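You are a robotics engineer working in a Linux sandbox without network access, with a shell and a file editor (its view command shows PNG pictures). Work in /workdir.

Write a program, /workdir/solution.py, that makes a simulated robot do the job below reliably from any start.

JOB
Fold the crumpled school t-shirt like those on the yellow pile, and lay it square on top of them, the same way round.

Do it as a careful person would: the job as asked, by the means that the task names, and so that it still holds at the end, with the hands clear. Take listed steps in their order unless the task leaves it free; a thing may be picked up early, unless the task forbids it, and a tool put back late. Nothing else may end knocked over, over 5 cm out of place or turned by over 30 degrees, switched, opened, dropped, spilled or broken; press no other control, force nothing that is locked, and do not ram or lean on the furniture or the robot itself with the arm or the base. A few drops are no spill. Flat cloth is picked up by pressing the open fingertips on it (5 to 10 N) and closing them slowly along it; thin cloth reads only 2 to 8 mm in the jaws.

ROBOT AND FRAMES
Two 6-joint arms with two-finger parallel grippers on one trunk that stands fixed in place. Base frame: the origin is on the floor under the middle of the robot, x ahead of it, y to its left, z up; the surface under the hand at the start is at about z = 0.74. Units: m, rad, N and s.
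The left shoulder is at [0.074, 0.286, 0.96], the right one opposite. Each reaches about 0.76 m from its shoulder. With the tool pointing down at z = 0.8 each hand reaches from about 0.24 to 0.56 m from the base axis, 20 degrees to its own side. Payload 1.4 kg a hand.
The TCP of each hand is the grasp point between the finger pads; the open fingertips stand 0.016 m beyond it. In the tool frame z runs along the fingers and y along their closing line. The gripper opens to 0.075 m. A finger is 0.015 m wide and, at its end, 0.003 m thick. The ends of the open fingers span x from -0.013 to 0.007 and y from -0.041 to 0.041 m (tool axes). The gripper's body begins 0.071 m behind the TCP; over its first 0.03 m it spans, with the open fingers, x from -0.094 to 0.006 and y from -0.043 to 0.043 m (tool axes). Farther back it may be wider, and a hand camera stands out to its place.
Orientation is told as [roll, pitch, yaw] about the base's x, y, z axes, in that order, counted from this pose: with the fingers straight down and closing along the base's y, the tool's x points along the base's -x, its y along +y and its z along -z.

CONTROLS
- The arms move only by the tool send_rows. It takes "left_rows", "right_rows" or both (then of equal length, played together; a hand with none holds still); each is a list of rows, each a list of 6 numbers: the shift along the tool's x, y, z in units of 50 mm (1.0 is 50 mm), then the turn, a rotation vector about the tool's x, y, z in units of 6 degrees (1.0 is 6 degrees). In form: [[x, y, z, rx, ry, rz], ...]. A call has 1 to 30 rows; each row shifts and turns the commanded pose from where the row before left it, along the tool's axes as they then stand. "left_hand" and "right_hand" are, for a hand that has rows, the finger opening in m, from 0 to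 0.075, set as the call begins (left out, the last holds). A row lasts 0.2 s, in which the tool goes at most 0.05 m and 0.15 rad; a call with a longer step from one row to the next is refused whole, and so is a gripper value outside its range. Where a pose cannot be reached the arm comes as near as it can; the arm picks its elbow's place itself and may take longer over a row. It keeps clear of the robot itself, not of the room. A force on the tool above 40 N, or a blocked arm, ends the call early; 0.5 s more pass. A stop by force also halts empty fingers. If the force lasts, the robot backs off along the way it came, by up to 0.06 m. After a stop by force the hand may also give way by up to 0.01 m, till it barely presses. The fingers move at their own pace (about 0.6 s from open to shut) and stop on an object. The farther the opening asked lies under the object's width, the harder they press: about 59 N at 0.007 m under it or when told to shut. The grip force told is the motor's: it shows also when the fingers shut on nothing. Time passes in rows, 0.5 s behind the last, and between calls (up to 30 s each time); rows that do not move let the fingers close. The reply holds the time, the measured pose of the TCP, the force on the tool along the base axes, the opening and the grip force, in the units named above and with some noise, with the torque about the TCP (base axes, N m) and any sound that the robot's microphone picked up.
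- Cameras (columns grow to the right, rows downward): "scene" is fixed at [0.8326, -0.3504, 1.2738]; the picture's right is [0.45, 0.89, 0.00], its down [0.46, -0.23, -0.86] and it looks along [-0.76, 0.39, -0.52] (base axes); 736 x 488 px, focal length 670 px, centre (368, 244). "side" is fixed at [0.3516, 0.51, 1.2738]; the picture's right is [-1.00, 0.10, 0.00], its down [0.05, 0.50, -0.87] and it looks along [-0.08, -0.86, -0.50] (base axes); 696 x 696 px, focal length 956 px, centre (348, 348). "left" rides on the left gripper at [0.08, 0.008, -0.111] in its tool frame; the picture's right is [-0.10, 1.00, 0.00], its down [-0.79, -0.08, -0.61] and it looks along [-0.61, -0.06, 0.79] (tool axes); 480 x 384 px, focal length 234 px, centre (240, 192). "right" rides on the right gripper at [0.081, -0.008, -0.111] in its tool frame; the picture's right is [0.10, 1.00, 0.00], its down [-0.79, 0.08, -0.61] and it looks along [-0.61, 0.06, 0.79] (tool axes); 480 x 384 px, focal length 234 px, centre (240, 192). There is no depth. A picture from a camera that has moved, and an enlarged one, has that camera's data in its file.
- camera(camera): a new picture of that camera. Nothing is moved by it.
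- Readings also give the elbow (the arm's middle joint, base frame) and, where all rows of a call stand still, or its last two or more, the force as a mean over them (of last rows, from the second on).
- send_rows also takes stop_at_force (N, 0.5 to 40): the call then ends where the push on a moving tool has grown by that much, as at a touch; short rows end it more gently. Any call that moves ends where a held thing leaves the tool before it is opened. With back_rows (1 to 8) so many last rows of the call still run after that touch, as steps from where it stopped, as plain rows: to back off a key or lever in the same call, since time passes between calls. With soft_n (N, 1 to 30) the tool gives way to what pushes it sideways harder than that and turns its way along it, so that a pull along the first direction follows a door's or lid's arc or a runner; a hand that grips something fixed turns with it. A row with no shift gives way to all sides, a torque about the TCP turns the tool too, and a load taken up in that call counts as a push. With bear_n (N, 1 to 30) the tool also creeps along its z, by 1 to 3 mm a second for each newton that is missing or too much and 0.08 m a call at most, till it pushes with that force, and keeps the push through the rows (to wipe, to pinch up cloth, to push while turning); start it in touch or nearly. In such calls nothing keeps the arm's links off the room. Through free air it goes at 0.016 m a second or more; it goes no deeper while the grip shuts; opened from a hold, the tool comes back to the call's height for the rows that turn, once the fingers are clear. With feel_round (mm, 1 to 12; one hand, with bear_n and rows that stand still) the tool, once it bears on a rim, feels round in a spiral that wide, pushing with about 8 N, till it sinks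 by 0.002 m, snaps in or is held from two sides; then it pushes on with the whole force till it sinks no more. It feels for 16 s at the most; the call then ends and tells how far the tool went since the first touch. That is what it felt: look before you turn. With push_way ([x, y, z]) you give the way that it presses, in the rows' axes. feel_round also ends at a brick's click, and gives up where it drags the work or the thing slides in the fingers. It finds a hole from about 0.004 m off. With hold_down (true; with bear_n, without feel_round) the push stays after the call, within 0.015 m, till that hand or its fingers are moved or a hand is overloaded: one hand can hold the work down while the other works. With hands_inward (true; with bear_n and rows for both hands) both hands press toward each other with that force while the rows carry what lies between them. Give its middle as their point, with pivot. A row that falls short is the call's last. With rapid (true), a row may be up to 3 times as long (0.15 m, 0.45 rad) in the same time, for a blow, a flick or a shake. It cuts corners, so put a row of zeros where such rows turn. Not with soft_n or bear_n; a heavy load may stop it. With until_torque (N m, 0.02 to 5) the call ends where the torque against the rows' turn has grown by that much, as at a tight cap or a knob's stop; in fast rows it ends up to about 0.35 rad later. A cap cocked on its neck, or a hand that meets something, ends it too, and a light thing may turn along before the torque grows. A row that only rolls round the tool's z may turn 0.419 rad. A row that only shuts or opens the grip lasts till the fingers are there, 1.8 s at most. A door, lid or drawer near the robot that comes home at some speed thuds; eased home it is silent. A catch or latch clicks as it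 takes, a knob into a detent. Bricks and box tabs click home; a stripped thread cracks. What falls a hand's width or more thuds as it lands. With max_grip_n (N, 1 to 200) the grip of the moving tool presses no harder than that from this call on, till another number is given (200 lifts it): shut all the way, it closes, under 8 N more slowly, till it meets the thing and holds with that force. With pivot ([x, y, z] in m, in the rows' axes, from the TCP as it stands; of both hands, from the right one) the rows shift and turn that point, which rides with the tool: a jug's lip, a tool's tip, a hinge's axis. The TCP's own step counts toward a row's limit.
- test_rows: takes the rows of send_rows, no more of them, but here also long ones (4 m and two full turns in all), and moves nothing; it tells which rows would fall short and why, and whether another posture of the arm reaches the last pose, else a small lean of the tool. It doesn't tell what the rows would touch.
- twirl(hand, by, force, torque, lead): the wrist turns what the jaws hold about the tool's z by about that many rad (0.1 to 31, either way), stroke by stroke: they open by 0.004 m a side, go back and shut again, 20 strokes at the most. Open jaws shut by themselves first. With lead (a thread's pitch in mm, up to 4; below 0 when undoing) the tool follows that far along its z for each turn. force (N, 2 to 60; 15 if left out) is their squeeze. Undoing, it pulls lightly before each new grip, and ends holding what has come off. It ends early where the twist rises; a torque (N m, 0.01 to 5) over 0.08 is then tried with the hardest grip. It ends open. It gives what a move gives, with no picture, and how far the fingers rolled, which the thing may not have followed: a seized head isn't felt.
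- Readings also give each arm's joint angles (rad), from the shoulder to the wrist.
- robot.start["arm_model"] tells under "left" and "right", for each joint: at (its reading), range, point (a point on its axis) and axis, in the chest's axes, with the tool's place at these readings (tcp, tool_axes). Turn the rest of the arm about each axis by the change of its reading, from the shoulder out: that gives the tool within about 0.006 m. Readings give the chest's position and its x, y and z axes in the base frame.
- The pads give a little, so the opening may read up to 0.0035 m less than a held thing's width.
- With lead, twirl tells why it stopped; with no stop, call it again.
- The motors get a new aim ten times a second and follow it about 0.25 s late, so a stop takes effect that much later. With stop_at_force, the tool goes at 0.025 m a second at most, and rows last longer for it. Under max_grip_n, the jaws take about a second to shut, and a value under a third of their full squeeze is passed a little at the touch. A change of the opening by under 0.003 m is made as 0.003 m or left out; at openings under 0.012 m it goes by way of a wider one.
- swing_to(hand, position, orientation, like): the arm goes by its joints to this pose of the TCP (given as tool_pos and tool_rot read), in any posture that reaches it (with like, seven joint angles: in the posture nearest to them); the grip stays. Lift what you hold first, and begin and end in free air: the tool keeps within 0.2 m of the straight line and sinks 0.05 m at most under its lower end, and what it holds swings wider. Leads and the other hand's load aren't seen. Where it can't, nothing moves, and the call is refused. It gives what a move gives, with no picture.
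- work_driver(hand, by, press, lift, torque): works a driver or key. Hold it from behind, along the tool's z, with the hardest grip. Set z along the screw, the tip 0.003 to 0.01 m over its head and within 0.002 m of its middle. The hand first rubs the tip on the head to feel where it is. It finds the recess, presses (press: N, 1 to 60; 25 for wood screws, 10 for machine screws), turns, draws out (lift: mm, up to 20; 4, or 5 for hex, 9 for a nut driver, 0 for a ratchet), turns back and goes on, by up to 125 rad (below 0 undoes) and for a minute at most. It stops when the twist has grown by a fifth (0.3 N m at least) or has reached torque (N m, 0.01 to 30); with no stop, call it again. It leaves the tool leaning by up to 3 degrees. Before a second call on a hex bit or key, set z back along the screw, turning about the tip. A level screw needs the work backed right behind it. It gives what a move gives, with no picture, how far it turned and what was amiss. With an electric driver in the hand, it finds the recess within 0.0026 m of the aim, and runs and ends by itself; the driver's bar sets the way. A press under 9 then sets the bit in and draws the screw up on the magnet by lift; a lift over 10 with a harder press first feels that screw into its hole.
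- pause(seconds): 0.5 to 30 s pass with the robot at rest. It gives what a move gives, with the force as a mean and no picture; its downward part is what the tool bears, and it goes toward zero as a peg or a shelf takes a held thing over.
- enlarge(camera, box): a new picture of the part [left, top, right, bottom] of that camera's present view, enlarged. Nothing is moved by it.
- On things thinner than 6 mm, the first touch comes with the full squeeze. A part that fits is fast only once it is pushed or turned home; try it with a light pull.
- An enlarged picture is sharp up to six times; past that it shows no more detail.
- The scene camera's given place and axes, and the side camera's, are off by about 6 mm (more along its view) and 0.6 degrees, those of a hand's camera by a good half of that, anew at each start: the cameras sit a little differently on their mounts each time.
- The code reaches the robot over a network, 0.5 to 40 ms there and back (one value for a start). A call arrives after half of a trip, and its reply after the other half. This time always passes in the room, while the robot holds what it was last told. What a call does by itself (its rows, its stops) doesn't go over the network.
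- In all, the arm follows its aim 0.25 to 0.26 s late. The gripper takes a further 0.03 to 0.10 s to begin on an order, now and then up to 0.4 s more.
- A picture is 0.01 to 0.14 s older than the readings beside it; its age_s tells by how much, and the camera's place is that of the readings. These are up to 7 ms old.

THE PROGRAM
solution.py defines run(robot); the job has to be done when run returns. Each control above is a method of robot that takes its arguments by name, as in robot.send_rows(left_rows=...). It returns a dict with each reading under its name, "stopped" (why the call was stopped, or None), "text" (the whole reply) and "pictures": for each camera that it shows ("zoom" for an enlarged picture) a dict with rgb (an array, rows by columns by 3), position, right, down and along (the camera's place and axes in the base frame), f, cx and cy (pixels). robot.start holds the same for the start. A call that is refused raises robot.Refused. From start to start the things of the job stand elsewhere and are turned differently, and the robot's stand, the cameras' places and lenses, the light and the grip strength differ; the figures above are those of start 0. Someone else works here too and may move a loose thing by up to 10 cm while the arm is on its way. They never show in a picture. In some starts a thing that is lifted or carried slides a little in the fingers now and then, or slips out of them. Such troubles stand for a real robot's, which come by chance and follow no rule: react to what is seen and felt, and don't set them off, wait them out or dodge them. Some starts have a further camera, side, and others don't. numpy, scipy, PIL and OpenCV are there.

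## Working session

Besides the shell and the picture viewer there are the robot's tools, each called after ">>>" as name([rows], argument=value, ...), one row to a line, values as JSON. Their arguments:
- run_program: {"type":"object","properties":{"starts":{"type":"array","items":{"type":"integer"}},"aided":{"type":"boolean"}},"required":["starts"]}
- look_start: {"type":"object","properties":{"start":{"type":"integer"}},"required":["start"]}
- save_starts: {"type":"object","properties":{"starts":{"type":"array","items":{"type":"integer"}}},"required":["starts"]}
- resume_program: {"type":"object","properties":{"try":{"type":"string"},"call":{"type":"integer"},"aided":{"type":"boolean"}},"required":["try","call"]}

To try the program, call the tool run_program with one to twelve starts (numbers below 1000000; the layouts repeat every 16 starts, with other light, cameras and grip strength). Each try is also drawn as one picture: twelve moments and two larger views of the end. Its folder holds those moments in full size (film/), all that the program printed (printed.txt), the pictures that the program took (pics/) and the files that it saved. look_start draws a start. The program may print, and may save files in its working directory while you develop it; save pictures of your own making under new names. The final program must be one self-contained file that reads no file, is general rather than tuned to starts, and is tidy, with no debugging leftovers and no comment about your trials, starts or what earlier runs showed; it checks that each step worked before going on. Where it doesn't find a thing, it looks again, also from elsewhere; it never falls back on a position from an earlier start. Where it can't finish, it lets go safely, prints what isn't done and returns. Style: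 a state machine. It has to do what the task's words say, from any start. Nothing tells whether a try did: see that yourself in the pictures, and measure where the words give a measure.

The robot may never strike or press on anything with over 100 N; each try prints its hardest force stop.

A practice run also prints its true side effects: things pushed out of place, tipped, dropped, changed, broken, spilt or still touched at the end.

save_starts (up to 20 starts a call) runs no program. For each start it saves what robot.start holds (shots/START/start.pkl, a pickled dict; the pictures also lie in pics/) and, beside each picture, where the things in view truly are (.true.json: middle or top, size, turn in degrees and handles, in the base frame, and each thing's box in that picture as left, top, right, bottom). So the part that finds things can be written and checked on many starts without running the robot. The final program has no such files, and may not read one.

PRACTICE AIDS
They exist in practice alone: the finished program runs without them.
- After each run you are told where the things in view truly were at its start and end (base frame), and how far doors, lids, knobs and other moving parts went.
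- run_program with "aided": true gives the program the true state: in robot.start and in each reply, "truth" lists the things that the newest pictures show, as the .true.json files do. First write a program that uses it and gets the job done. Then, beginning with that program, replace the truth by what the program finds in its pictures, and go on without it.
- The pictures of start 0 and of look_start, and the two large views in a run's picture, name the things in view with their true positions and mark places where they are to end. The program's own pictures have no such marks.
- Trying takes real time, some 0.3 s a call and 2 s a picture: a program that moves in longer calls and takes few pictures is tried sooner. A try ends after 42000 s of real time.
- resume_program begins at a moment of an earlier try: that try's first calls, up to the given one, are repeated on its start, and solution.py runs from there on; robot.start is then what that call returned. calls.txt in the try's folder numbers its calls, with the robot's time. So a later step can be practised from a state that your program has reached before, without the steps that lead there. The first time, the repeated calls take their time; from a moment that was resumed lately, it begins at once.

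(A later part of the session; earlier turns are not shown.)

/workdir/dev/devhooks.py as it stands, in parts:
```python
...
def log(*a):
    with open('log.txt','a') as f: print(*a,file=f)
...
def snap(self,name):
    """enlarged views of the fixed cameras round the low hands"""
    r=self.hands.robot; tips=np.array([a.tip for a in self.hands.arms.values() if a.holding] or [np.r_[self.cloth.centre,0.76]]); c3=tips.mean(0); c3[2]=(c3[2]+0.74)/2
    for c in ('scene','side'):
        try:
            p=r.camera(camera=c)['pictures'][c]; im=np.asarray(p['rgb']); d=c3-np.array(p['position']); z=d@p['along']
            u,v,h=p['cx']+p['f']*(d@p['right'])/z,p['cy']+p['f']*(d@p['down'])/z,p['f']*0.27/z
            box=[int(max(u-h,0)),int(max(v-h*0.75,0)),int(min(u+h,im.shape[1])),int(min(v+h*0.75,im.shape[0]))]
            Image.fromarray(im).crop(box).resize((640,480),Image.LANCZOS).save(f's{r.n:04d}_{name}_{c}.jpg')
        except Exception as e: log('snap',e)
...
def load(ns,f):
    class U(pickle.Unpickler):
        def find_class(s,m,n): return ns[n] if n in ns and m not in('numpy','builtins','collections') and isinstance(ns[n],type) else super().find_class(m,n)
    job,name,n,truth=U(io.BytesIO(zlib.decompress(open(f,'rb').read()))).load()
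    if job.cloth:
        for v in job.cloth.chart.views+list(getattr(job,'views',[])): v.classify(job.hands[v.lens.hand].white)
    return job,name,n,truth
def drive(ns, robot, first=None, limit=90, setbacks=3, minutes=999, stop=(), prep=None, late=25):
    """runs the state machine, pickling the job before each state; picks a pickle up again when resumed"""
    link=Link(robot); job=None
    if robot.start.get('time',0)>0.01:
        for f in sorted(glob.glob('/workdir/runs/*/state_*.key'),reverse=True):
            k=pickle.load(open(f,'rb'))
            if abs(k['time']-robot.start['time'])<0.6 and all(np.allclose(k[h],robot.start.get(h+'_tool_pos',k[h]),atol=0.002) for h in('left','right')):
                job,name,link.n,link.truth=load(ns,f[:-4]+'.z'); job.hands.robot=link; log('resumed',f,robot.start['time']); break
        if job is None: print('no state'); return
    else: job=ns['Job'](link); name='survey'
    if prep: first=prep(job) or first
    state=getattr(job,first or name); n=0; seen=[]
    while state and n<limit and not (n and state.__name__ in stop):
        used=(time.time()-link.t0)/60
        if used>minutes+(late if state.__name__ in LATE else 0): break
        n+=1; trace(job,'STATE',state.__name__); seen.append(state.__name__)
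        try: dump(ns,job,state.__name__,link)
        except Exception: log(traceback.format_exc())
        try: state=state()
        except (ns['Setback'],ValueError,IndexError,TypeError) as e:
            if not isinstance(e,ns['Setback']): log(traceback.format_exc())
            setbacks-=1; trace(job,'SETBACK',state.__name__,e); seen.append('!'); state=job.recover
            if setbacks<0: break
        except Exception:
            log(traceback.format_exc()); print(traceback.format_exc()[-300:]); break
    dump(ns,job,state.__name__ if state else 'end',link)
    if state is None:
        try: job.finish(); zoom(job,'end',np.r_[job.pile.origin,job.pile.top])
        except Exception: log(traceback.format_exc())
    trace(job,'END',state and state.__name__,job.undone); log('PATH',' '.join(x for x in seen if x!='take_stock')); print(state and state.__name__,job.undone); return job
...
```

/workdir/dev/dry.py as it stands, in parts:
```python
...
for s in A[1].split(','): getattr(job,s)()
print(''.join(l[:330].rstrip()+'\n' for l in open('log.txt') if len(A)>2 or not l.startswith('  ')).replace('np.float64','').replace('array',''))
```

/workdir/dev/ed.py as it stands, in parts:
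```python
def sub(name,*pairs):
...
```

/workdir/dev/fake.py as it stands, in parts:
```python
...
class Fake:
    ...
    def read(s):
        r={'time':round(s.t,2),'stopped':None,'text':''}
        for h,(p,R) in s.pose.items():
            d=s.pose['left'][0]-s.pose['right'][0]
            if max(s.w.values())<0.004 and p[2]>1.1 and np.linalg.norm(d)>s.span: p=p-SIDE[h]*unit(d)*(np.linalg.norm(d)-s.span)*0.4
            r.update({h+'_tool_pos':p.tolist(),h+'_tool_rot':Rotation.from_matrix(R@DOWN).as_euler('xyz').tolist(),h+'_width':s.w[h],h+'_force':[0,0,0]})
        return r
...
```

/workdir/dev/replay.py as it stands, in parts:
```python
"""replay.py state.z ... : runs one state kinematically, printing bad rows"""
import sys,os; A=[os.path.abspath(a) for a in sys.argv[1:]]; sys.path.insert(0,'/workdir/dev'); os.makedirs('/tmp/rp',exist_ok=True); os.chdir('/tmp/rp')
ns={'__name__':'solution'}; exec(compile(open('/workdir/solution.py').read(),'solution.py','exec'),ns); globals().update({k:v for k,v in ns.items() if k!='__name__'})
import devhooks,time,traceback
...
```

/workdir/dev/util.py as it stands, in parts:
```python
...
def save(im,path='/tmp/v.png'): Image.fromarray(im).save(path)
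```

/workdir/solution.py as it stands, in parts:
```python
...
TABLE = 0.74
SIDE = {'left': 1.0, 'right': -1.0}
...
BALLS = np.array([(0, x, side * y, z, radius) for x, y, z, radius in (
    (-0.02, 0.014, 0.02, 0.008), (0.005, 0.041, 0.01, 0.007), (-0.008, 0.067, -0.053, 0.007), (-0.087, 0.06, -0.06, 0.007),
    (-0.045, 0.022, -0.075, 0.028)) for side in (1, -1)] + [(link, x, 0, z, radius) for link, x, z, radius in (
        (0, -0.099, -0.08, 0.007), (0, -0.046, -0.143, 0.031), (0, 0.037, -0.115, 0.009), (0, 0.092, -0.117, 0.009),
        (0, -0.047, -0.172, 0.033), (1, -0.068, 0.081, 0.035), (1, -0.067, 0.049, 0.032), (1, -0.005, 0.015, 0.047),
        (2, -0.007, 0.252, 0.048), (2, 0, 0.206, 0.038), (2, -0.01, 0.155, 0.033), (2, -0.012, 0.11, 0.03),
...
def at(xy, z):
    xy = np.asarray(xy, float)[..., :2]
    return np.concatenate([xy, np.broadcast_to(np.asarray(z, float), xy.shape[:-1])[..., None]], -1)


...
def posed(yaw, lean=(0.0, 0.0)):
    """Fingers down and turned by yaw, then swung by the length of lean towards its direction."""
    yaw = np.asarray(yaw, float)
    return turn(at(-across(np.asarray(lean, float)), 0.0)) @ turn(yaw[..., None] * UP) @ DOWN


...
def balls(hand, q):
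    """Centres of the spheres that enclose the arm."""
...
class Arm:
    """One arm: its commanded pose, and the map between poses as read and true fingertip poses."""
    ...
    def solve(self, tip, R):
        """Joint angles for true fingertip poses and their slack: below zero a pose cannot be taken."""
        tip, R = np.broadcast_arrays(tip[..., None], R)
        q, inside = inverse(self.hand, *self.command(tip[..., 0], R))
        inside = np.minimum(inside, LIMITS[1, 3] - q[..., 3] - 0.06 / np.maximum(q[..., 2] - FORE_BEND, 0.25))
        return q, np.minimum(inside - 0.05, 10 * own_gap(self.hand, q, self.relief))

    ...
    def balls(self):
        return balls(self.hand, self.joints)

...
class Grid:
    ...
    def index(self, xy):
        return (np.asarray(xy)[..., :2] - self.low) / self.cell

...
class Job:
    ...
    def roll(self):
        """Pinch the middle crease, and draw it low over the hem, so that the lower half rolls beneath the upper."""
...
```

```bash
cd /workdir; for s in 16 17 22 23 24 25 21; do echo == $s; grep -E 'packet|roll |second|half|tuck|lay ' runs/028*start$s/log.txt | grep -v truth | grep -v STATE | cut -c1-220; done
```

```text
== 16
[95 166s 3738] lay site [ 0.255 -0.055] [0.985 0.174] 0.11
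[102 182s 4202] lay [ 0.249 -0.061] [0.983 0.182] [0.006 0.004] [ 1.  3.  2. -1. -2. -5. -5. -3. -1.  1.  3. -1. -2.  4.  7. -6. -6. -7. -6. -6. -3. -1.  2.  7.  3. -1.  2.  1. -0. -4. -2. -5. -3. -4. -2. -3.]
[119 218s 4921] lay site [ 0.645 -0.025] [-0.94   0.342] 0.04
[126 233s 5191] lay [ 0.661 -0.025] [-0.946  0.323] [0.003 0.006] [ 3.  0. -2. -1. -3. -5. -7. -6.  3. -0. -1.  7.  5.  3. -3.  1.  2. -1. -3. -5. -5. -3. -3. -2.  3.  7. -3.  0.  4.  6.  7.  6.  5.  3. -2. -5.]
[137 258s 5643] half 0.957 -1 [ 0.443 -0.198] [-0.342  0.94 ] [0.281 0.005]
[137 258s 5643] second [ 0.45  -0.195] [-0.377  0.926] [0.093 0.085] [-0.075 -0.083] 0.012
[137 258s 5644] tuck 0.27 [('right', array([ 0.51 , -0.144]), array([-1.184,  0.   ,  0.   ])), ('left', array([0.386, 0.184]), array([-1.184,  0.   ,  0.   ]))]
[148 276s 6256] packet [ 0.37  -0.009] [-0.383  0.924] [0.429 0.175 1.    0.009] [0.075 0.005] 0.7594883241605309
[148 276s 6256] roll 3.25 [('left', array([0.441, 0.017]), array([ 0.393, -0.081, -0.033])), ('right', array([ 0.301, -0.041]), array([0.393, 0.161, 0.067]))]
[152 288s 6687] SETBACK roll the fingers shut on nothing
[172 312s 6878] packet [ 0.376 -0.01 ] [-0.358  0.934] [0.407 0.181 0.987 0.014] [0.069 0.006] 0.761747846188176
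[172 312s 6878] roll 3.46 [('left', array([ 0.311, -0.049]), array([-2.775,  0.326,  0.125])), ('right', array([0.45 , 0.005]), array([0.367, 0.407, 0.156]))]
[189 345s 7424] packet [ 0.411 -0.116] [-0.375  0.927] [0.223 0.185 0.999 0.016] [-0.023  0.003] 0.7719864567402661
[198 363s 7826] packet [ 0.609 -0.462] [ 0.998 -0.061] [0.222 0.191 0.994 0.01 ] [-0.02 -0.  ] 0.7572066864223999
PATH survey take_tip start_afresh trail trail try_span lay_down take_corners spread lay_down take_corners spread lay_down take_hem lay_flat turn_over spread lay_down take_hem lay_flat first_side second_side roll ! recove
== 17
[83 148s 3649] lay site [ 0.225 -0.205] [1. 0.] 0.36
[93 165s 4086] lay [ 0.209 -0.207] [ 1.    -0.032] [0.007 0.004] [-4. -6. -4. -3. -3. -2.  0. -1.  1.  1.  4. -0. -2.  4.  8. -1. -7. -9. -5. -5. -4. -3.  2.  3.  3.  5.  3.  2.  1. -1. -2. -3. -2. -3. -3. -4.]
[110 205s 5062] lay site [ 0.63 -0.19] [-0.866  0.5  ] 0.33
[117 221s 5353] lay [ 0.645 -0.197] [-0.865  0.501] [0.008 0.006] [ 7.  6. -2. -4. -2. -3. -3. -2. -9. -7. -3.  3.  3.  5.  6.  7.  7.  8. -5. -4. -3. -3. -3. -3. -2.  2. -6. -5. -2.  2.  8.  5.  6.  8.  5. -1.]
[128 251s 6084] half 0.94 -1 [ 0.365 -0.327] [0. 1.] [0.272 0.002]
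[128 251s 6084] second [ 0.381 -0.336] [-0.065  0.998] [0.099 0.086] [-0.069 -0.082] 0.007
[128 251s 6084] tuck 0.25 [('right', array([ 0.449, -0.306]), array([-1.505,  0.   ,  0.   ])), ('left', array([0.438, 0.044]), array([-1.505,  0.   ,  0.   ]))]
[142 277s 6732] packet [ 0.352 -0.128] [-0.026  1.   ] [0.418 0.166 1.    0.01 ] [0.075 0.   ] 0.770286892304493
[142 277s 6733] roll 3.43 [('left', array([ 0.281, -0.137]), array([-3.115,  0.   ,  0.   ])), ('right', array([ 0.423, -0.133]), array([0.026, 0.349, 0.009]))]
[159 312s 7464] packet [ 0.341 -0.242] [-0.415  0.91 ] [0.22  0.186 0.927 0.015] [-0.023  0.014] 0.7886903921606878
[168 331s 7897] packet [ 0.617 -0.698] [0.989 0.148] [0.217 0.184 0.932 0.015] [-0.018  0.006] 0.7720651469902714
PATH survey take_tip start_afresh trail trail try_span lay_down take_corners spread lay_down take_hem lay_flat turn_over spread lay_down take_hem lay_flat first_side second_side roll stage stage stack square_up square_up
== 22
[72 119s 2592] lay site [ 0.255 -0.055] [0.985 0.174] 0.11
[79 134s 2956] lay [ 0.239 -0.053] [0.991 0.134] [0.01  0.005] [ 4. -1. -1.  2.  0.  1.  2.  2.  3.  5. 13. 11.  6.  1.  9.  8.  5.  4. -1. -2. -1. -2.  2.  1.  3.  1.  9.  5.  4.  2.  2.  3.  5.  6.  6.  4.]
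[100 178s 4340] lay site [ 0.645 -0.025] [-0.94   0.342] 0.04
[107 193s 4700] lay [ 0.654 -0.028] [-0.923  0.386] [0.003 0.004] [-4. -4. -7. -6. -4. -3. -3. -3.  1.  0.  3. -3. -2.  0.  2. -2. -3. -3. -4. -4. -3. -2. -3.  1.  3.  4. -3. -2.  2.  4.  1. -2. -4.  2.  2. -3.]
[118 223s 5181] half 0.959 -1 [ 0.447 -0.193] [-0.342  0.94 ] [0.284 0.002]
[118 223s 5181] second [ 0.444 -0.192] [-0.331  0.944] [0.089 0.089] [-0.081 -0.081] 0.009
[118 223s 5181] tuck 0.28 [('right', array([ 0.512, -0.141]), array([-1.234,  0.   ,  0.   ])), ('left', array([0.396, 0.189]), array([-1.234,  0.   ,  0.   ]))]
[129 243s 5588] packet [ 0.37  -0.003] [-0.326  0.946] [0.422 0.171 1.002 0.01 ] [ 0.078 -0.   ] 0.758761824382248
[129 243s 5588] roll 3.28 [('left', array([ 0.302, -0.031]), array([-2.81 ,  0.33 ,  0.114])), ('right', array([0.441, 0.017]), array([0.332, 0.413, 0.142]))]
[146 273s 6674] packet [ 0.406 -0.102] [-0.367  0.93 ] [0.21  0.18  1.004 0.01 ] [-0.022  0.001] 0.7705788728564577
[155 292s 7088] packet [ 0.646 -0.518] [ 1.    -0.026] [0.214 0.182 1.001 0.009] [-0.018 -0.003] 0.7569147168028683
PATH survey take_tip start_afresh trail trail try_span lay_down take_hem lay_flat turn_over spread lay_down take_hem lay_flat first_side second_side roll stage stage stack square_up
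== 23
[68 113s 2183] lay site [ 0.255 -0.055] [0.985 0.174] 0.11
[75 128s 2508] lay [ 0.247 -0.064] [0.987 0.163] [0.005 0.004] [-4. -2. -3. -4. -3. -1. -3. -1. -4. -2.  0.  4.  2.  3.  1.  0. -8. -8. -4. -5. -2. -6. -5. -5. -1. -2. -3. -2. -1. -1. -2.  0. -2. -0. -4. -4.]
[89 164s 3170] half 0.943 -1 [0.291 0.088] [ 0.94  -0.342] [0.282 0.006]
[89 164s 3171] second [0.291 0.088] [ 0.944 -0.33 ] [0.095 0.074] [-0.07  -0.091] 0.011
[89 164s 3171] tuck 0.35 [('left', array([0.292, 0.014]), array([-0.336,  0.   ,  0.   ])), ('right', array([ 0.615, -0.122]), array([-0.336,  0.412, -0.144]))]
[100 186s 3904] packet [0.485 0.018] [ 0.94  -0.342] [0.422 0.167 0.997 0.009] [0.077 0.005] 0.754566689818826
[100 186s 3904] roll 2.91 [('left', array([0.504, 0.087]), array([ 1.222, -0.119, -0.328])), ('right', array([ 0.455, -0.048]), array([1.222, 0.119, 0.328]))]
[120 221s 4775] packet [0.393 0.069] [ 0.995 -0.105] [0.222 0.181 1.003 0.011] [-0.025  0.005] 0.7693766060975875
[131 243s 5122] packet [ 0.655 -0.391] [0.986 0.165] [0.22  0.184 1.002 0.01 ] [-0.022  0.004] 0.7599045512257628
[140 258s 5264] packet [ 0.663 -0.4  ] [1.    0.026] [0.225 0.185 1.003 0.007] [-0.019  0.004] 0.7549881189501751
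PATH survey take_tip start_afresh trail trail try_span lay_down take_hem lay_flat first_side second_side roll stage stage stage stack square_up
== 24
[65 101s 1925] lay site [ 0.255 -0.025] [0.985 0.174] 0.14
[72 117s 2240] lay [ 0.252 -0.035] [0.983 0.184] [0.011 0.005] [ 3.  8.  4.  4. -1. -3. -5. -6.  9.  7.  3. 15. 10.  4.  6.  8.  2. -3. -2. -3. -3. -2.  0.  2.  7.  9.  2.  4.  3.  3.  3.  4.  5.  7.  4.  2.]
[86 150s 2763] half 0.935 -1 [ 0.403 -0.133] [-0.174  0.985] [ 0.277 -0.001]
[86 150s 2763] second [ 0.403 -0.134] [-0.18   0.984] [0.076 0.089] [-0.093 -0.081] 0.018
[86 150s 2763] tuck 0.26 [('right', array([ 0.49 , -0.093]), array([1.751, 0.   , 0.   ])), ('left', array([0.415, 0.249]), array([-1.39,  0.  ,  0.  ]))]
[97 170s 3191] packet [0.366 0.066] [-0.233  0.972] [0.418 0.17  0.996 0.009] [ 0.081 -0.   ] 0.7593319181887718
[97 170s 3191] roll 5.17 [('left', array([0.439, 0.076]), array([ 0.236, -0.085, -0.02 ])), ('right', array([0.297, 0.042]), array([0.236, 0.085, 0.02 ]))]
[114 198s 3907] packet [ 0.385 -0.035] [-0.25   0.968] [0.221 0.194 0.987 0.012] [-0.018  0.007] 0.7693911111662832
[123 217s 4448] packet [ 0.659 -0.303] [1.    0.026] [0.219 0.196 0.987 0.01 ] [-0.017  0.006] 0.7587711944759733
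PATH survey take_tip start_afresh trail trail try_span lay_down take_hem lay_flat first_side second_side roll stage stage stack square_up square_up
== 25
[68 109s 2378] lay site [0.24  0.185] [1. 0.] 0.28
[75 125s 2689] lay [0.233 0.182] [1.    0.031] [0.007 0.003] [-3. -1. -1. -1. -2. -3. -2. -3.  2.  4.  5.  1.  4.  4.  5. -3. -7. -9. -4. -3. -3. -3. -1.  1.  2.  5.  3.  2.  1. -2. -3. -3. -1.  0. -2. -1.]
[86 158s 3708] half 0.902 1 [0.592 0.017] [-0.643  0.766] [ 0.289 -0.002]
[86 158s 3708] second [0.594 0.011] [-0.614  0.79 ] [0.104 0.054] [0.057 0.107] 0.027
[86 158s 3708] tuck 1.61 [('right', array([ 0.534, -0.004]), array([ 2.493,  0.278, -0.211])), ('left', array([0.28 , 0.241]), array([-0.91,  0.  ,  0.  ]))]
[97 182s 4365] packet [0.467 0.172] [-0.695  0.719] [0.412 0.165 0.997 0.014] [ 0.082 -0.009] 0.7519999999999993
[97 182s 4365] roll 2.89 [('left', array([0.527, 0.211]), array([0.768, 0.   , 0.   ])), ('right', array([0.426, 0.113]), array([0.768, 0.502, 0.485]))]
[114 214s 5043] packet [0.549 0.094] [-0.731  0.682] [0.23  0.178 0.992 0.012] [-0.014 -0.007] 0.7671236665860568
[124 232s 5422] packet [ 0.536 -0.086] [0.998 0.07 ] [0.222 0.179 0.997 0.011] [-0.011 -0.013] 0.7605227678222773
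[132 245s 5661] packet [ 0.551 -0.101] [ 0.999 -0.052] [0.226 0.176 0.998 0.008] [-0.01  -0.012] 0.7628648690738764
PATH survey take_tip start_afresh trail trail try_span lay_down take_hem lay_flat first_side second_side roll stage stage stage stack square_up square_up square_up
== 21
[75 109s 2102] lay site [ 0.225 -0.055] [1. 0.] 0.25
[82 125s 2446] lay [ 0.213 -0.056] [ 1.    -0.032] [0.012 0.005] [11.  5.  1. -2. -3. -1. -2. -3.  3.  5.  5.  4. 15.  6. 16. 10.  4. -3.  2. -1. -2. -2.  0.  2. -1.  0. -2.  2.  3.  3.  3.  4.  6.  7.  8.  6.]
[103 165s 3529] lay site [0.63  0.035] [-0.866 -0.5  ] 0.06
[110 180s 4011] lay [0.633 0.042] [-0.886 -0.464] [0.005 0.005] [ 7.  8.  3. -0. -3. -6. -5. -5.  1.  1.  3. -1.  1. -2.  3. -4. -5. -6.  2.  3. -4. -3.  5.  6.  2.  2. -3. -0. -0. -0. -1. -0. -1. -2.  2. -1.]
[121 206s 4642] half 0.948 1 [0.437 0.155] [-0.342 -0.94 ] [ 0.293 -0.002]
[121 206s 4642] second [0.438 0.154] [-0.355 -0.935] [0.085 0.081] [0.077 0.081] 0.011
[121 206s 4642] tuck 0.27 [('left', array([0.501, 0.103]), array([-1.934,  0.   ,  0.   ])), ('right', array([ 0.381, -0.225]), array([1.208, 0.   , 0.   ]))]
[125 220s 4863] SETBACK second_side the fingers shut on nothing
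[142 240s 4998] half 0.924 1 [0.444 0.153] [-0.342 -0.94 ] [ 0.286 -0.011]
[142 240s 4998] second [0.426 0.16 ] [-0.322 -0.947] [0.068 0.08 ] [0.103 0.091] 0.013
[142 240s 4998] tuck 0.27 [('left', array([0.515, 0.103]), array([-1.898,  0.   ,  0.   ])), ('right', array([ 0.391, -0.224]), array([1.243, 0.   , 0.   ]))]
[146 251s 5207] SETBACK second_side the fingers shut on nothing
[163 271s 5333] half 0.928 1 [0.445 0.154] [-0.342 -0.94 ] [ 0.287 -0.011]
[163 271s 5333] second [0.427 0.16 ] [-0.327 -0.945] [0.069 0.078] [0.1   0.091] 0.013
[163 271s 5333] tuck 0.27 [('left', array([0.513, 0.104]), array([-1.904,  0.   ,  0.   ])), ('right', array([ 0.39 , -0.224]), array([1.238, 0.   , 0.   ]))]
[177 294s 5969] packet [ 0.393 -0.033] [-0.276 -0.961] [0.39  0.229 0.831 0.025] [ 0.064 -0.067] 0.7698119137725541
[177 294s 5969] half 0.679 -1 [ 0.29  -0.226] [0.342 0.94 ] [0.148 0.032]
PATH survey take_tip start_afresh trail trail try_span lay_down take_hem lay_flat turn_over spread lay_down take_hem lay_flat first_side second_side ! recover second_side ! recover second_side take_tip start_afresh trail
```

```bash
cd /workdir; cat dev/replay.py; ls runs/028*/state_*roll.z; cat > /tmp/rollgap.py <<'E'
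import sys,glob,re; sys.path.insert(0,'/workdir/dev')
import numpy as np
ns={'__name__':'solution'}; exec(compile(open('/workdir/solution.py').read(),'solution.py','exec'),ns); globals().update({k:v for k,v in ns.items() if k!='__name__'})
import devhooks
for f in sorted(glob.glob('/workdir/runs/028*/state_*roll.z')):
    job,name,n,truth=devhooks.load(ns,f)
    L=open(f.rsplit('/',1)[0]+'/log.txt').read().splitlines()
    i=[k for k,l in enumerate(L) if l.startswith(f'[{n} ') and '] roll' in l][0]
    g=eval(L[i][L[i].index('[('):].replace('array','np.array'))
    b={}
    for h,spot,yl in g:
        b[h]=[balls(h,job.hands[h].solve(at(spot,TABLE+z),posed(yl[0],yl[1:]))[0]) for z in(0,0.07)]
    out=[]
    for k in (0,1):
        D=np.linalg.norm(b['left'][k][:,None]-b['right'][k][None],axis=-1)-BALLS[:,4][:,None]-BALLS[:,4][None]
        out.append((D.min().round(3),np.unravel_index(D.argmin(),D.shape)))
    print(f[-35:],out,[(h,yl) for h,s,yl in g])
    for l in L[i+1:i+4]:
        if 'lag' in l: print('     ',re.findall(r'lag\[[^]]*\] F\[[^]]*\]',l))
E
python /tmp/rollgap.py | sed 's/np.int64//g; s/np.float64//g'
```

```text
"""replay.py state.z ... : runs one state kinematically, printing bad rows"""
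import sys,os; A=[os.path.abspath(a) for a in sys.argv[1:]]; sys.path.insert(0,'/workdir/dev'); os.makedirs('/tmp/rp',exist_ok=True); os.chdir('/tmp/rp')
ns={'__name__':'solution'}; exec(compile(open('/workdir/solution.py').read(),'solution.py','exec'),ns); globals().update({k:v for k,v in ns.items() if k!='__name__'})
import devhooks,time,traceback
class Stop(Exception): pass
class Kin:
    class Refused(Exception): pass
    def __init__(s,job): s.job=job; s.pose={h:job.hands[h].aim for h in SIDE}; s.w={h:job.hands[h].width for h in SIDE}; s.start={}; s.t=0
    def send_rows(s,**k):
        track={h:[inverse(h,*s.pose[h])] for h in SIDE}
        for h in SIDE:
            if h+'_hand' in k: s.w[h]=max(k[h+'_hand'],0.003)
            if h+'_rows' in k: track[h]=[]
            for row in np.array(k.get(h+'_rows',[])):
                p,R=s.pose[h]; s.pose[h]=p+R@row[:3]*.05,R@turn(row[3:]*np.radians(6)); track[h].append(inverse(h,*s.pose[h]))
        q={h:np.array([t[0] for t in track[h]]) for h in SIDE}
        print('  n',max(map(len,q.values())),'gap',gap_between(*(balls(h,q[h]) for h in SIDE)).min().round(3),*[f"{h[0]} in {min(t[1] for t in track[h]):.2f} own {own_gap(h,q[h],s.job.hands[h].relief).min():.3f} {s.pose[h][0].round(2)}" for h in SIDE if h+'_rows' in k])
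        r={'time':0,'stopped':None,'text':''}
        for h,(p,R) in s.pose.items(): r.update({h+'_tool_pos':p.tolist(),h+'_tool_rot':Rotation.from_matrix(R@DOWN).as_euler('xyz').tolist(),h+'_width':s.w[h],h+'_force':[0,0,0]})
        return r
    def camera(s,**k): raise Stop
Job.keep=lambda *a,**k:None; devhooks.log=lambda *a: print('   ',*a) if not str(a[0]).startswith('   ') else None
for f in A:
    job,name,n,truth=devhooks.load(ns,f); print(f.split('runs/')[-1]); t=time.time()
    for h in SIDE:
        if not hasattr(job.hands[h],'relief'): job.hands[h].relief=np.full(ROOM.shape,TABLE)
    job.hands.robot=devhooks.Link(Kin(job)); state=getattr(job,name)
    try:
        for k in range(int(os.environ.get('N',2))): state=state(); print('  ->',state.__name__)
    except Stop: pass
    except Setback as e: print('  SETBACK',e)
    print('  cpu',round(time.time()-t,1))
runs/028_start16/state_0148_roll.z
runs/028_start16/state_0172_roll.z
runs/028_start17/state_0142_roll.z
runs/028_start19/state_0151_roll.z
runs/028_start19/state_0178_roll.z
runs/028_start22/state_0129_roll.z
runs/028_start23/state_0100_roll.z
runs/028_start24/state_0097_roll.z
runs/028_start25/state_0097_roll.z
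/runs/028_start16/state_0148_roll.z [((0.012), ((13), (10))), ((0.012), ((13), (10)))] [('left', array([ 0.393, -0.081, -0.033])), ('right', array([0.393, 0.161, 0.067]))]
      ['lag[1. 8. 2.] F[-7.0, 8.1, -1.9]', 'lag[ 3. -2.  5.] F[-2.9, -6.7, 0.5]']
      ['lag[-1.  7.  0.] F[-8.8, 7.3, 2.9]', 'lag[-0. -3.  5.] F[2.8, -3.3, 1.9]']
      ['lag[-1.  7. -1.] F[-6.6, 8.4, 6.0]', 'lag[ 1. -1.  2.] F[0.1, -4.7, 3.4]']
/runs/028_start16/state_0172_roll.z [((0.036), ((13), (14))), ((0.029), ((18), (22)))] [('left', array([-2.775,  0.326,  0.125])), ('right', array([0.367, 0.407, 0.156]))]
      ['lag[ 1. -0. -1.] F[-0.9, -1.6, 0.1]', 'lag[-6. -6. -0.] F[-4.4, -4.1, 0.4]']
      ['lag[1. 0. 4.] F[-1.5, 4.2, 3.5]', 'lag[-2.  1.  4.] F[0.0, 1.3, 5.1]']
      ['lag[3. 1. 3.] F[-2.0, 1.8, 7.4]', 'lag[-1.  1.  3.] F[-1.6, -0.7, 5.8]']
/runs/028_start17/state_0142_roll.z [((0.016), ((13), (12))), ((0.016), ((13), (12)))] [('left', array([-3.115,  0.   ,  0.   ])), ('right', array([0.026, 0.349, 0.009]))]
      ['lag[ 3. 27. -2.] F[2.5, 5.5, 3.1]', 'lag[ -8. -19.   1.] F[-4.0, -12.5, -1.5]']
      ['lag[-6. 16.  1.] F[-5.4, 13.6, 7.6]', 'lag[-7. -6.  6.] F[1.0, -10.0, 19.3]']
/runs/028_start19/state_0151_roll.z [((0.027), ((6), (7))), ((0.027), ((6), (7)))] [('left', array([-2.295, -0.116, -0.131])), ('right', array([0.846, 0.463, 0.523]))]
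      ['lag[-3.  5.  0.] F[5.6, -3.8, -0.5]', 'lag[-1. -2. -0.] F[0.7, 0.4, 0.9]']
      ['lag[ 1. -4.  4.] F[-0.3, -0.3, 2.3]', 'lag[-2. -0.  2.] F[-4.2, -3.4, 11.3]']
      ['lag[-0. -4. -1.] F[-2.8, 2.1, 3.7]', 'lag[-2. -0.  2.] F[-3.5, -3.0, 9.8]']
/runs/028_start19/state_0178_roll.z [((0.029), ((10), (9))), ((0.03), ((10), (9)))] [('left', array([-2.26 , -0.111, -0.135])), ('right', array([0.881, 0.5  , 0.606]))]
      ['lag[ 0. -2. -0.] F[5.4, -4.2, -0.6]', 'lag[1. 1. 2.] F[1.4, 0.6, -0.4]']
      ['lag[0. 1. 1.] F[-1.2, 0.2, 2.5]', 'lag[2. 3. 6.] F[-2.4, -1.3, 4.4]']
      ['lag[ 0.  1. -2.] F[-3.5, -0.1, 5.9]', 'lag[3. 4. 6.] F[-1.3, -1.6, 6.6]']
/runs/028_start22/state_0129_roll.z [((0.021), ((13), (14))), ((0.021), ((13), (14)))] [('left', array([-2.81 ,  0.33 ,  0.114])), ('right', array([0.332, 0.413, 0.142]))]
      ['lag[-0.  6.  4.] F[-1.1, 3.8, 1.2]', 'lag[ 2. -1.  4.] F[-0.6, 0.7, -0.6]']
      ['lag[ 0. -0.  1.] F[-1.6, 2.8, 3.1]', 'lag[0. 2. 3.] F[-4.8, -3.8, 6.1]']
      ['lag[2. 1. 0.] F[-1.7, 2.6, 7.4]', 'lag[1. 2. 3.] F[-2.6, -2.5, 6.9]']
/runs/028_start23/state_0100_roll.z [((0.038), ((13), (10))), ((0.038), ((13), (10)))] [('left', array([ 1.222, -0.119, -0.328])), ('right', array([1.222, 0.119, 0.328]))]
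      ['lag[-1.  2.  2.] F[-0.2, -0.2, 0.7]', 'lag[-1. -0.  2.] F[-1.4, -1.2, -0.1]']
      ['lag[-1.  0.  3.] F[0.2, -0.4, 2.2]', 'lag[1. 2. 2.] F[-0.3, -0.6, 2.1]']
      ['lag[-2. -1. -1.] F[0.5, 0.7, 3.9]', 'lag[ 1.  4. -1.] F[-3.6, -2.5, 6.4]']
/runs/028_start24/state_0097_roll.z [((0.012), ((13), (11))), ((0.012), ((13), (11)))] [('left', array([ 0.236, -0.085, -0.02 ])), ('right', array([0.236, 0.085, 0.02 ]))]
      ['lag[-0.  1.  1.] F[-3.7, 5.0, 0.3]', 'lag[-1. -2.  3.] F[-4.5, -5.6, -0.1]']
      ['lag[ 1. -1.  2.] F[-3.8, 2.3, 1.5]', 'lag[-0.  1.  2.] F[-1.0, -1.6, 1.8]']
      ['lag[ 0. -2. -1.] F[-1.2, 3.1, 3.0]', 'lag[-0.  0. -1.] F[-1.1, -3.1, 7.6]']
/runs/028_start25/state_0097_roll.z [((0.028), ((13), (10))), ((0.028), ((13), (10)))] [('left', array([0.768, 0.   , 0.   ])), ('right', array([0.768, 0.502, 0.485]))]
      ['lag[-1.  2.  3.] F[-8.7, 1.5, -0.9]', 'lag[-2.  0.  1.] F[-2.8, -2.5, 0.2]']
      ['lag[0. 1. 3.] F[0.8, -1.6, 1.8]', 'lag[1. 3. 5.] F[-2.9, -3.6, 5.2]']
      ['lag[ 0.  1. -1.] F[5.4, 0.6, 5.1]', 'lag[3. 4. 5.] F[-1.8, -2.1, 5.5]']
```

```bash
cd /workdir; python - <<'E'
from PIL import Image
import pickle,numpy as np,cv2,glob
ns={'__name__':'solution'}; exec(compile(open('/workdir/solution.py').read(),'solution.py','exec'),ns); globals().update({k:v for k,v in ns.items() if k!='__name__'})
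ims=[]
for s in (0,1,2,5,7,9):
    st=pickle.load(open(f'shots/{s}/start.pkl','rb'))
    for c in('scene','side'):
        if c not in st['pictures']: continue
        p=st['pictures'][c]; im=np.array(p['rgb']); K=3
        im=cv2.resize(im,None,fx=K,fy=K,interpolation=cv2.INTER_CUBIC)
        for h in SIDE:
            a=Arm(h,st); b=balls(h,a.joints)
            d=b-np.array(p['position']); z=d@p['along']; u=K*(p['cx']+p['f']*(d@p['right'])/z); v=K*(p['cy']+p['f']*(d@p['down'])/z)
            im2=im.copy()
            for k in range(18): cv2.circle(im2,(int(u[k]),int(v[k])),int(K*p['f']*BALLS[k,4]/z[k]),(255,0,0),1)
            cu,cv=int(u[11]),int(v[11])+60
            if 250<cu<im.shape[1]-250 and 250<cv<im.shape[0]-250: ims.append(im2[cv-250:cv+250,cu-250:cu+250])
print(len(ims))
ims=ims[:6]
while len(ims)%3: ims.append(ims[0]*0)
Image.fromarray(np.vstack([np.hstack(ims[i:i+3]) for i in range(0,len(ims),3)])).save('/tmp/v.png')
E
```

```text
16
```

View /tmp/v.png

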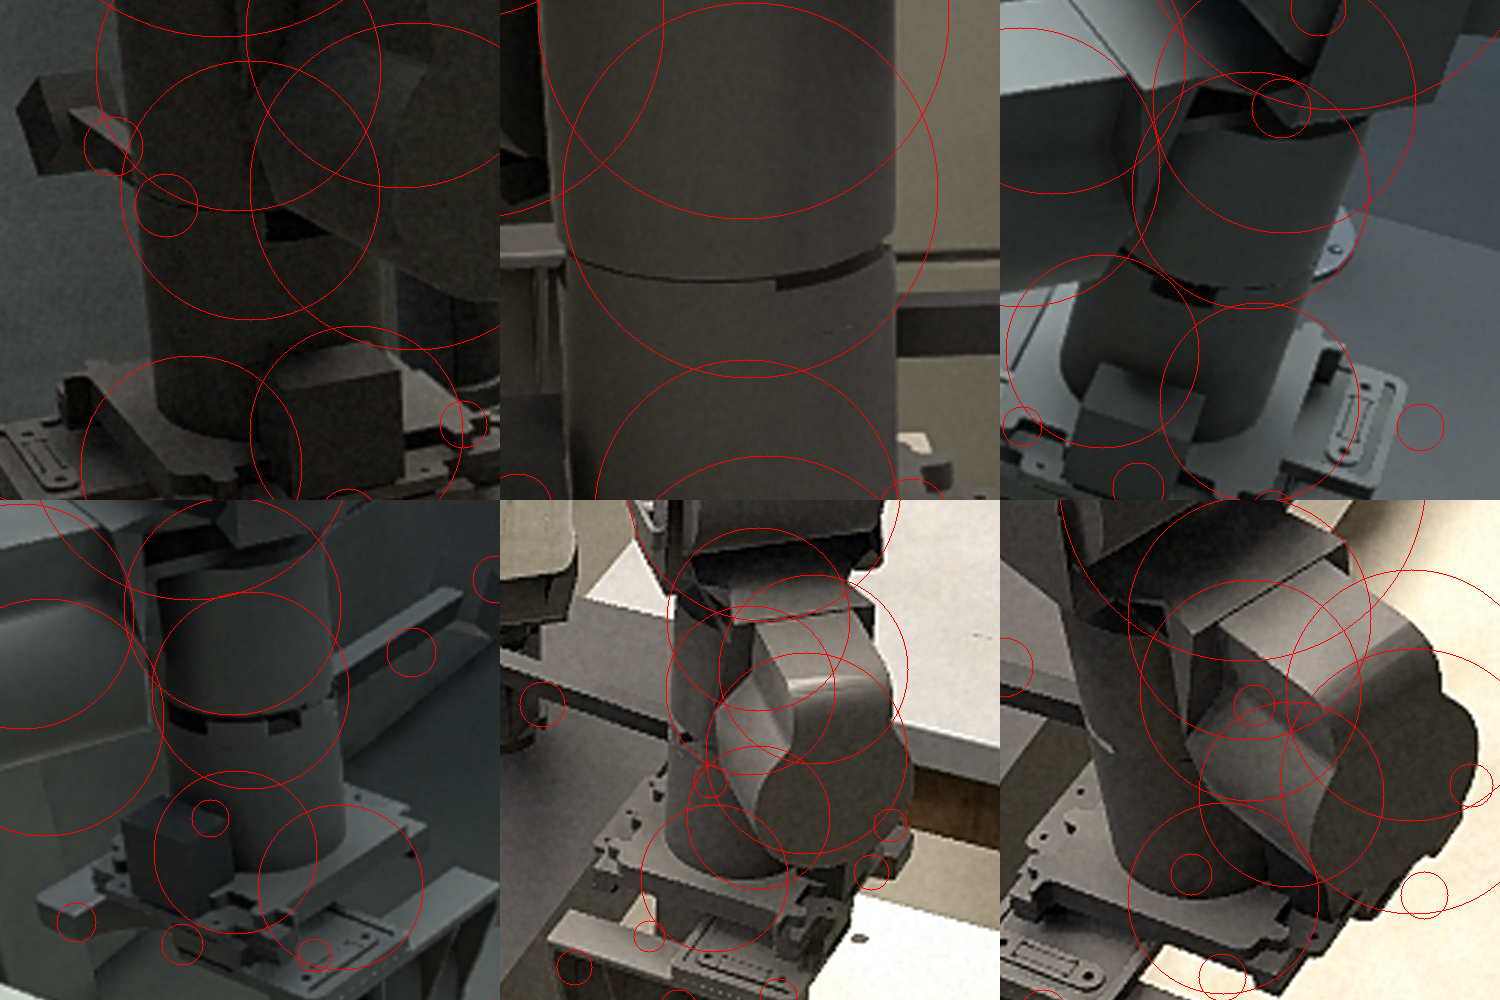

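```bash
cd /workdir; cat dev/ed.py; python - <<'E'
import sys; sys.path.insert(0,'dev')
from ed import sub
sub('10_arm',"""        (0, -0.099, -0.08, 0.007), (0, -0.046, -0.143, 0.031), (0, 0.037, -0.115, 0.009), (0, 0.092, -0.117, 0.009),
        (0, -0.047, -0.172, 0.033),""","""        (0, -0.099, -0.08, 0.007), (0, -0.046, -0.143, 0.031), (0, -0.047, -0.172, 0.033), (0, 0.005, -0.122, 0.013),
        (0, 0.033, -0.119, 0.013), (0, 0.061, -0.117, 0.013), (0, 0.087, -0.117, 0.018),
       """,
"slice(4), slice(15), slice(18), slice(24, None)","slice(4), slice(17), slice(20), slice(26, None)")
E
sed -n 14,30p dev/src/10_arm.py; python dev/build.py dev/exp2.py; N=1 python dev/replay.py runs/028*/state_*roll.z 2>&1 | grep -E 'start|roll|cost|gap' | cut -c1-200 | awk '/start/{c=0} {if(c++<5)print}'
```

```text
def sub(name,*pairs):
    p=[f for f in __import__('glob').glob('/workdir/dev/src/*.py') if name in f.split('/')[-1]][0] if '/' not in name else name
    s=open(p).read()
    for a,b in zip(pairs[::2],pairs[1::2]):
        if isinstance(a,tuple):
            i=s.index(a[0]); j=s.index(a[1],i) if a[1] else len(s); s=s[:i]+b+s[j:]
        else:
            assert s.count(a)==1,(s.count(a),a); s=s.replace(a,b)
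    open(p,'w').write(s)
TABLE = 0.74
SIDE = {'left': 1.0, 'right': -1.0}
OTHER = {'left': 'right', 'right': 'left'}
UP = np.array([0.0, 0.0, 1.0])
DOWN = np.diag([-1.0, 1.0, -1.0])
UPPER, FORE, FORE_BEND, WRIST, HAND, HAND_OFFSET = 0.264, 0.2522, 0.240, 0.0739, 0.1665, 0.0436
LIMITS = np.array([[-2.0, -1.536, 0.0, -1.536, -1.536, -2.059], [2.0, 2.059, 2.75, 1.536, 1.536, 2.059]])
FINGERTIP = np.array([-0.003, 0.0, 0.016])
HAND_CAMERA = np.array([0.08, 0.0, -0.111])
SHELF = np.array([[-0.15, -0.445, 0.79], [0.172, 0.445, 0.872]])
OPEN = 0.075
# Spheres round the arm: link (the tool, the wrist, the forearm, the upper arm), centre in its axes, radius.
BALLS = np.array([(0, x, side * y, z, radius) for x, y, z, radius in (
    (-0.02, 0.014, 0.02, 0.008), (0.005, 0.041, 0.01, 0.007), (-0.008, 0.067, -0.053, 0.007), (-0.087, 0.06, -0.06, 0.007),
    (-0.045, 0.022, -0.075, 0.028)) for side in (1, -1)] + [(link, x, 0, z, radius) for link, x, z, radius in (
        (0, -0.099, -0.08, 0.007), (0, -0.046, -0.143, 0.031), (0, -0.047, -0.172, 0.033), (0, 0.005, -0.122, 0.013),
        (0, 0.033, -0.119, 0.013), (0, 0.061, -0.117, 0.013), (0, 0.087, -0.117, 0.018),
028_start16/state_0148_roll.z
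    [0 0s 0] roll 3.39 [('left', array([ 0.303, -0.04 ]), array([-2.749,  0.322,  0.134])), ('right', array([0.439, 0.016]), array([0.393, 0.403, 0.167]))]
  n 30 gap 0.027 l in 0.13 own 0.001 [ 0.3  -0.05  0.83] r in 0.09 own 0.060 [ 0.44 -0.05  0.85]
  n 1 gap 0.027 l in 0.53 own 0.001 [ 0.3  -0.05  0.83] r in 1.02 own 0.121 [0.43 0.01 0.83]
  n 3 gap 0.027 l in 0.53 own 0.001 [ 0.3  -0.05  0.76] r in 1.07 own 0.055 [0.43 0.01 0.76]
028_start16/state_0172_roll.z
    [0 0s 0] roll 3.51 [('left', array([ 0.309, -0.049]), array([-2.775,  0.326,  0.125])), ('right', array([0.452, 0.005]), array([0.367, 0.407, 0.156]))]
  n 29 gap 0.027 l in 0.20 own 0.008 [ 0.31 -0.06  0.83] r in 0.14 own 0.060 [0.44 0.   0.83]
  n 3 gap 0.031 l in 0.50 own 0.008 [ 0.31 -0.06  0.76] r in 1.04 own 0.056 [0.44 0.   0.76]
  n 3 gap 0.031 l in 0.50 own 0.009 [ 0.31 -0.06  0.76] r in 1.10 own 0.056 [0.44 0.   0.76]
028_start17/state_0142_roll.z
    [0 0s 0] roll 5.58 [('left', array([ 0.283, -0.137]), array([-2.854, -0.084, -0.025])), ('right', array([ 0.421, -0.133]), array([0.288, 0.251, 0.074]))]
  n 11 gap 0.014 l in 0.22 own 0.018 [ 0.28 -0.14  0.83] r in 0.26 own 0.113 [ 0.42 -0.14  0.82]
  n 3 gap 0.013 l in 0.40 own 0.006 [ 0.28 -0.14  0.76] r in 0.94 own 0.047 [ 0.42 -0.14  0.76]
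  n 3 gap 0.013 l in 0.40 own 0.007 [ 0.28 -0.14  0.76] r in 0.98 own 0.047 [ 0.42 -0.14  0.76]
028_start19/state_0151_roll.z
    [0 0s 0] roll 3.67 [('left', array([0.481, 0.059]), array([-2.295, -0.058, -0.065])), ('right', array([ 0.399, -0.033]), array([0.846, 0.52 , 0.588]))]
  n 14 gap 0.023 l in 0.22 own 0.052 [0.49 0.05 0.83] r in 0.20 own 0.081 [ 0.39 -0.03  0.83]
  n 3 gap 0.023 l in 0.31 own 0.007 [0.49 0.05 0.77] r in 0.39 own 0.015 [ 0.39 -0.03  0.76]
  n 3 gap 0.023 l in 0.31 own 0.007 [0.49 0.05 0.77] r in 0.39 own 0.015 [ 0.39 -0.03  0.76]
028_start19/state_0178_roll.z
    [0 0s 0] roll 3.7 [('left', array([0.479, 0.068]), array([-2.26 , -0.056, -0.067])), ('right', array([ 0.401, -0.026]), array([0.881, 0.5  , 0.606]))]
  n 8 gap 0.023 l in 0.14 own 0.024 [0.48 0.06 0.83] r in 0.33 own 0.081 [ 0.39 -0.03  0.83]
  n 3 gap 0.022 l in 0.34 own 0.007 [0.48 0.06 0.77] r in 0.42 own 0.014 [ 0.39 -0.03  0.76]
  n 3 gap 0.022 l in 0.34 own 0.007 [0.48 0.06 0.77] r in 0.42 own 0.014 [ 0.39 -0.03  0.76]
028_start22/state_0129_roll.z
    [0 0s 0] roll 3.95 [('left', array([0.439, 0.017]), array([ 0.593, -0.145, -0.098])), ('right', array([ 0.304, -0.03 ]), array([0.332, 0.083, 0.028]))]
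    [0 0s 0] travel cost 14.8
  n 25 gap 0.0 l in 0.14 own 0.062 [0.44 0.02 0.83] r in 0.09 own 0.049 [ 0.3  -0.02  0.83]
  n 3 gap 0.019 l in 0.20 own 0.046 [0.44 0.02 0.76] r in 0.88 own 0.012 [ 0.3  -0.02  0.76]
028_start23/state_0100_roll.z
    [0 0s 0] roll 2.9 [('left', array([0.503, 0.085]), array([ 1.222, -0.119, -0.328])), ('right', array([ 0.456, -0.046]), array([1.222, 0.149, 0.41 ]))]
  n 11 gap 0.037 l in 0.16 own 0.101 [0.5  0.09 0.83] r in 0.23 own 0.128 [ 0.45 -0.05  0.83]
  n 3 gap 0.037 l in 0.48 own 0.035 [0.5  0.09 0.76] r in 1.02 own 0.062 [ 0.45 -0.05  0.77]
  n 3 gap 0.037 l in 0.52 own 0.035 [0.5  0.09 0.76] r in 1.02 own 0.062 [ 0.45 -0.05  0.77]
028_start24/state_0097_roll.z
    [0 0s 0] roll 6.11 [('left', array([0.437, 0.075]), array([ 0.497, -0.23 , -0.125])), ('right', array([0.299, 0.042]), array([0.236, 0.   , 0.   ]))]
    [0 0s 0] travel cost 26.6
  n 25 gap -0.005 l in 0.12 own 0.061 [0.44 0.07 0.83] r in 0.11 own 0.055 [0.29 0.05 0.83]
  n 3 gap 0.015 l in 0.28 own 0.043 [0.44 0.07 0.76] r in 0.66 own 0.010 [0.29 0.05 0.76]
028_start25/state_0097_roll.z
    [0 0s 0] roll 3.02 [('left', array([0.526, 0.21 ]), array([0.768, 0.   , 0.   ])), ('right', array([0.427, 0.114]), array([0.768, 0.565, 0.546]))]
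  n 17 gap 0.032 l in 0.09 own 0.096 [0.53 0.21 0.83] r in 0.27 own 0.078 [0.42 0.11 0.83]
  n 3 gap 0.032 l in 0.26 own 0.047 [0.53 0.21 0.76] r in 1.00 own 0.014 [0.42 0.11 0.76]
  n 3 gap 0.032 l in 0.31 own 0.047 [0.53 0.21 0.76] r in 1.00 own 0.014 [0.42 0.11 0.76]
```

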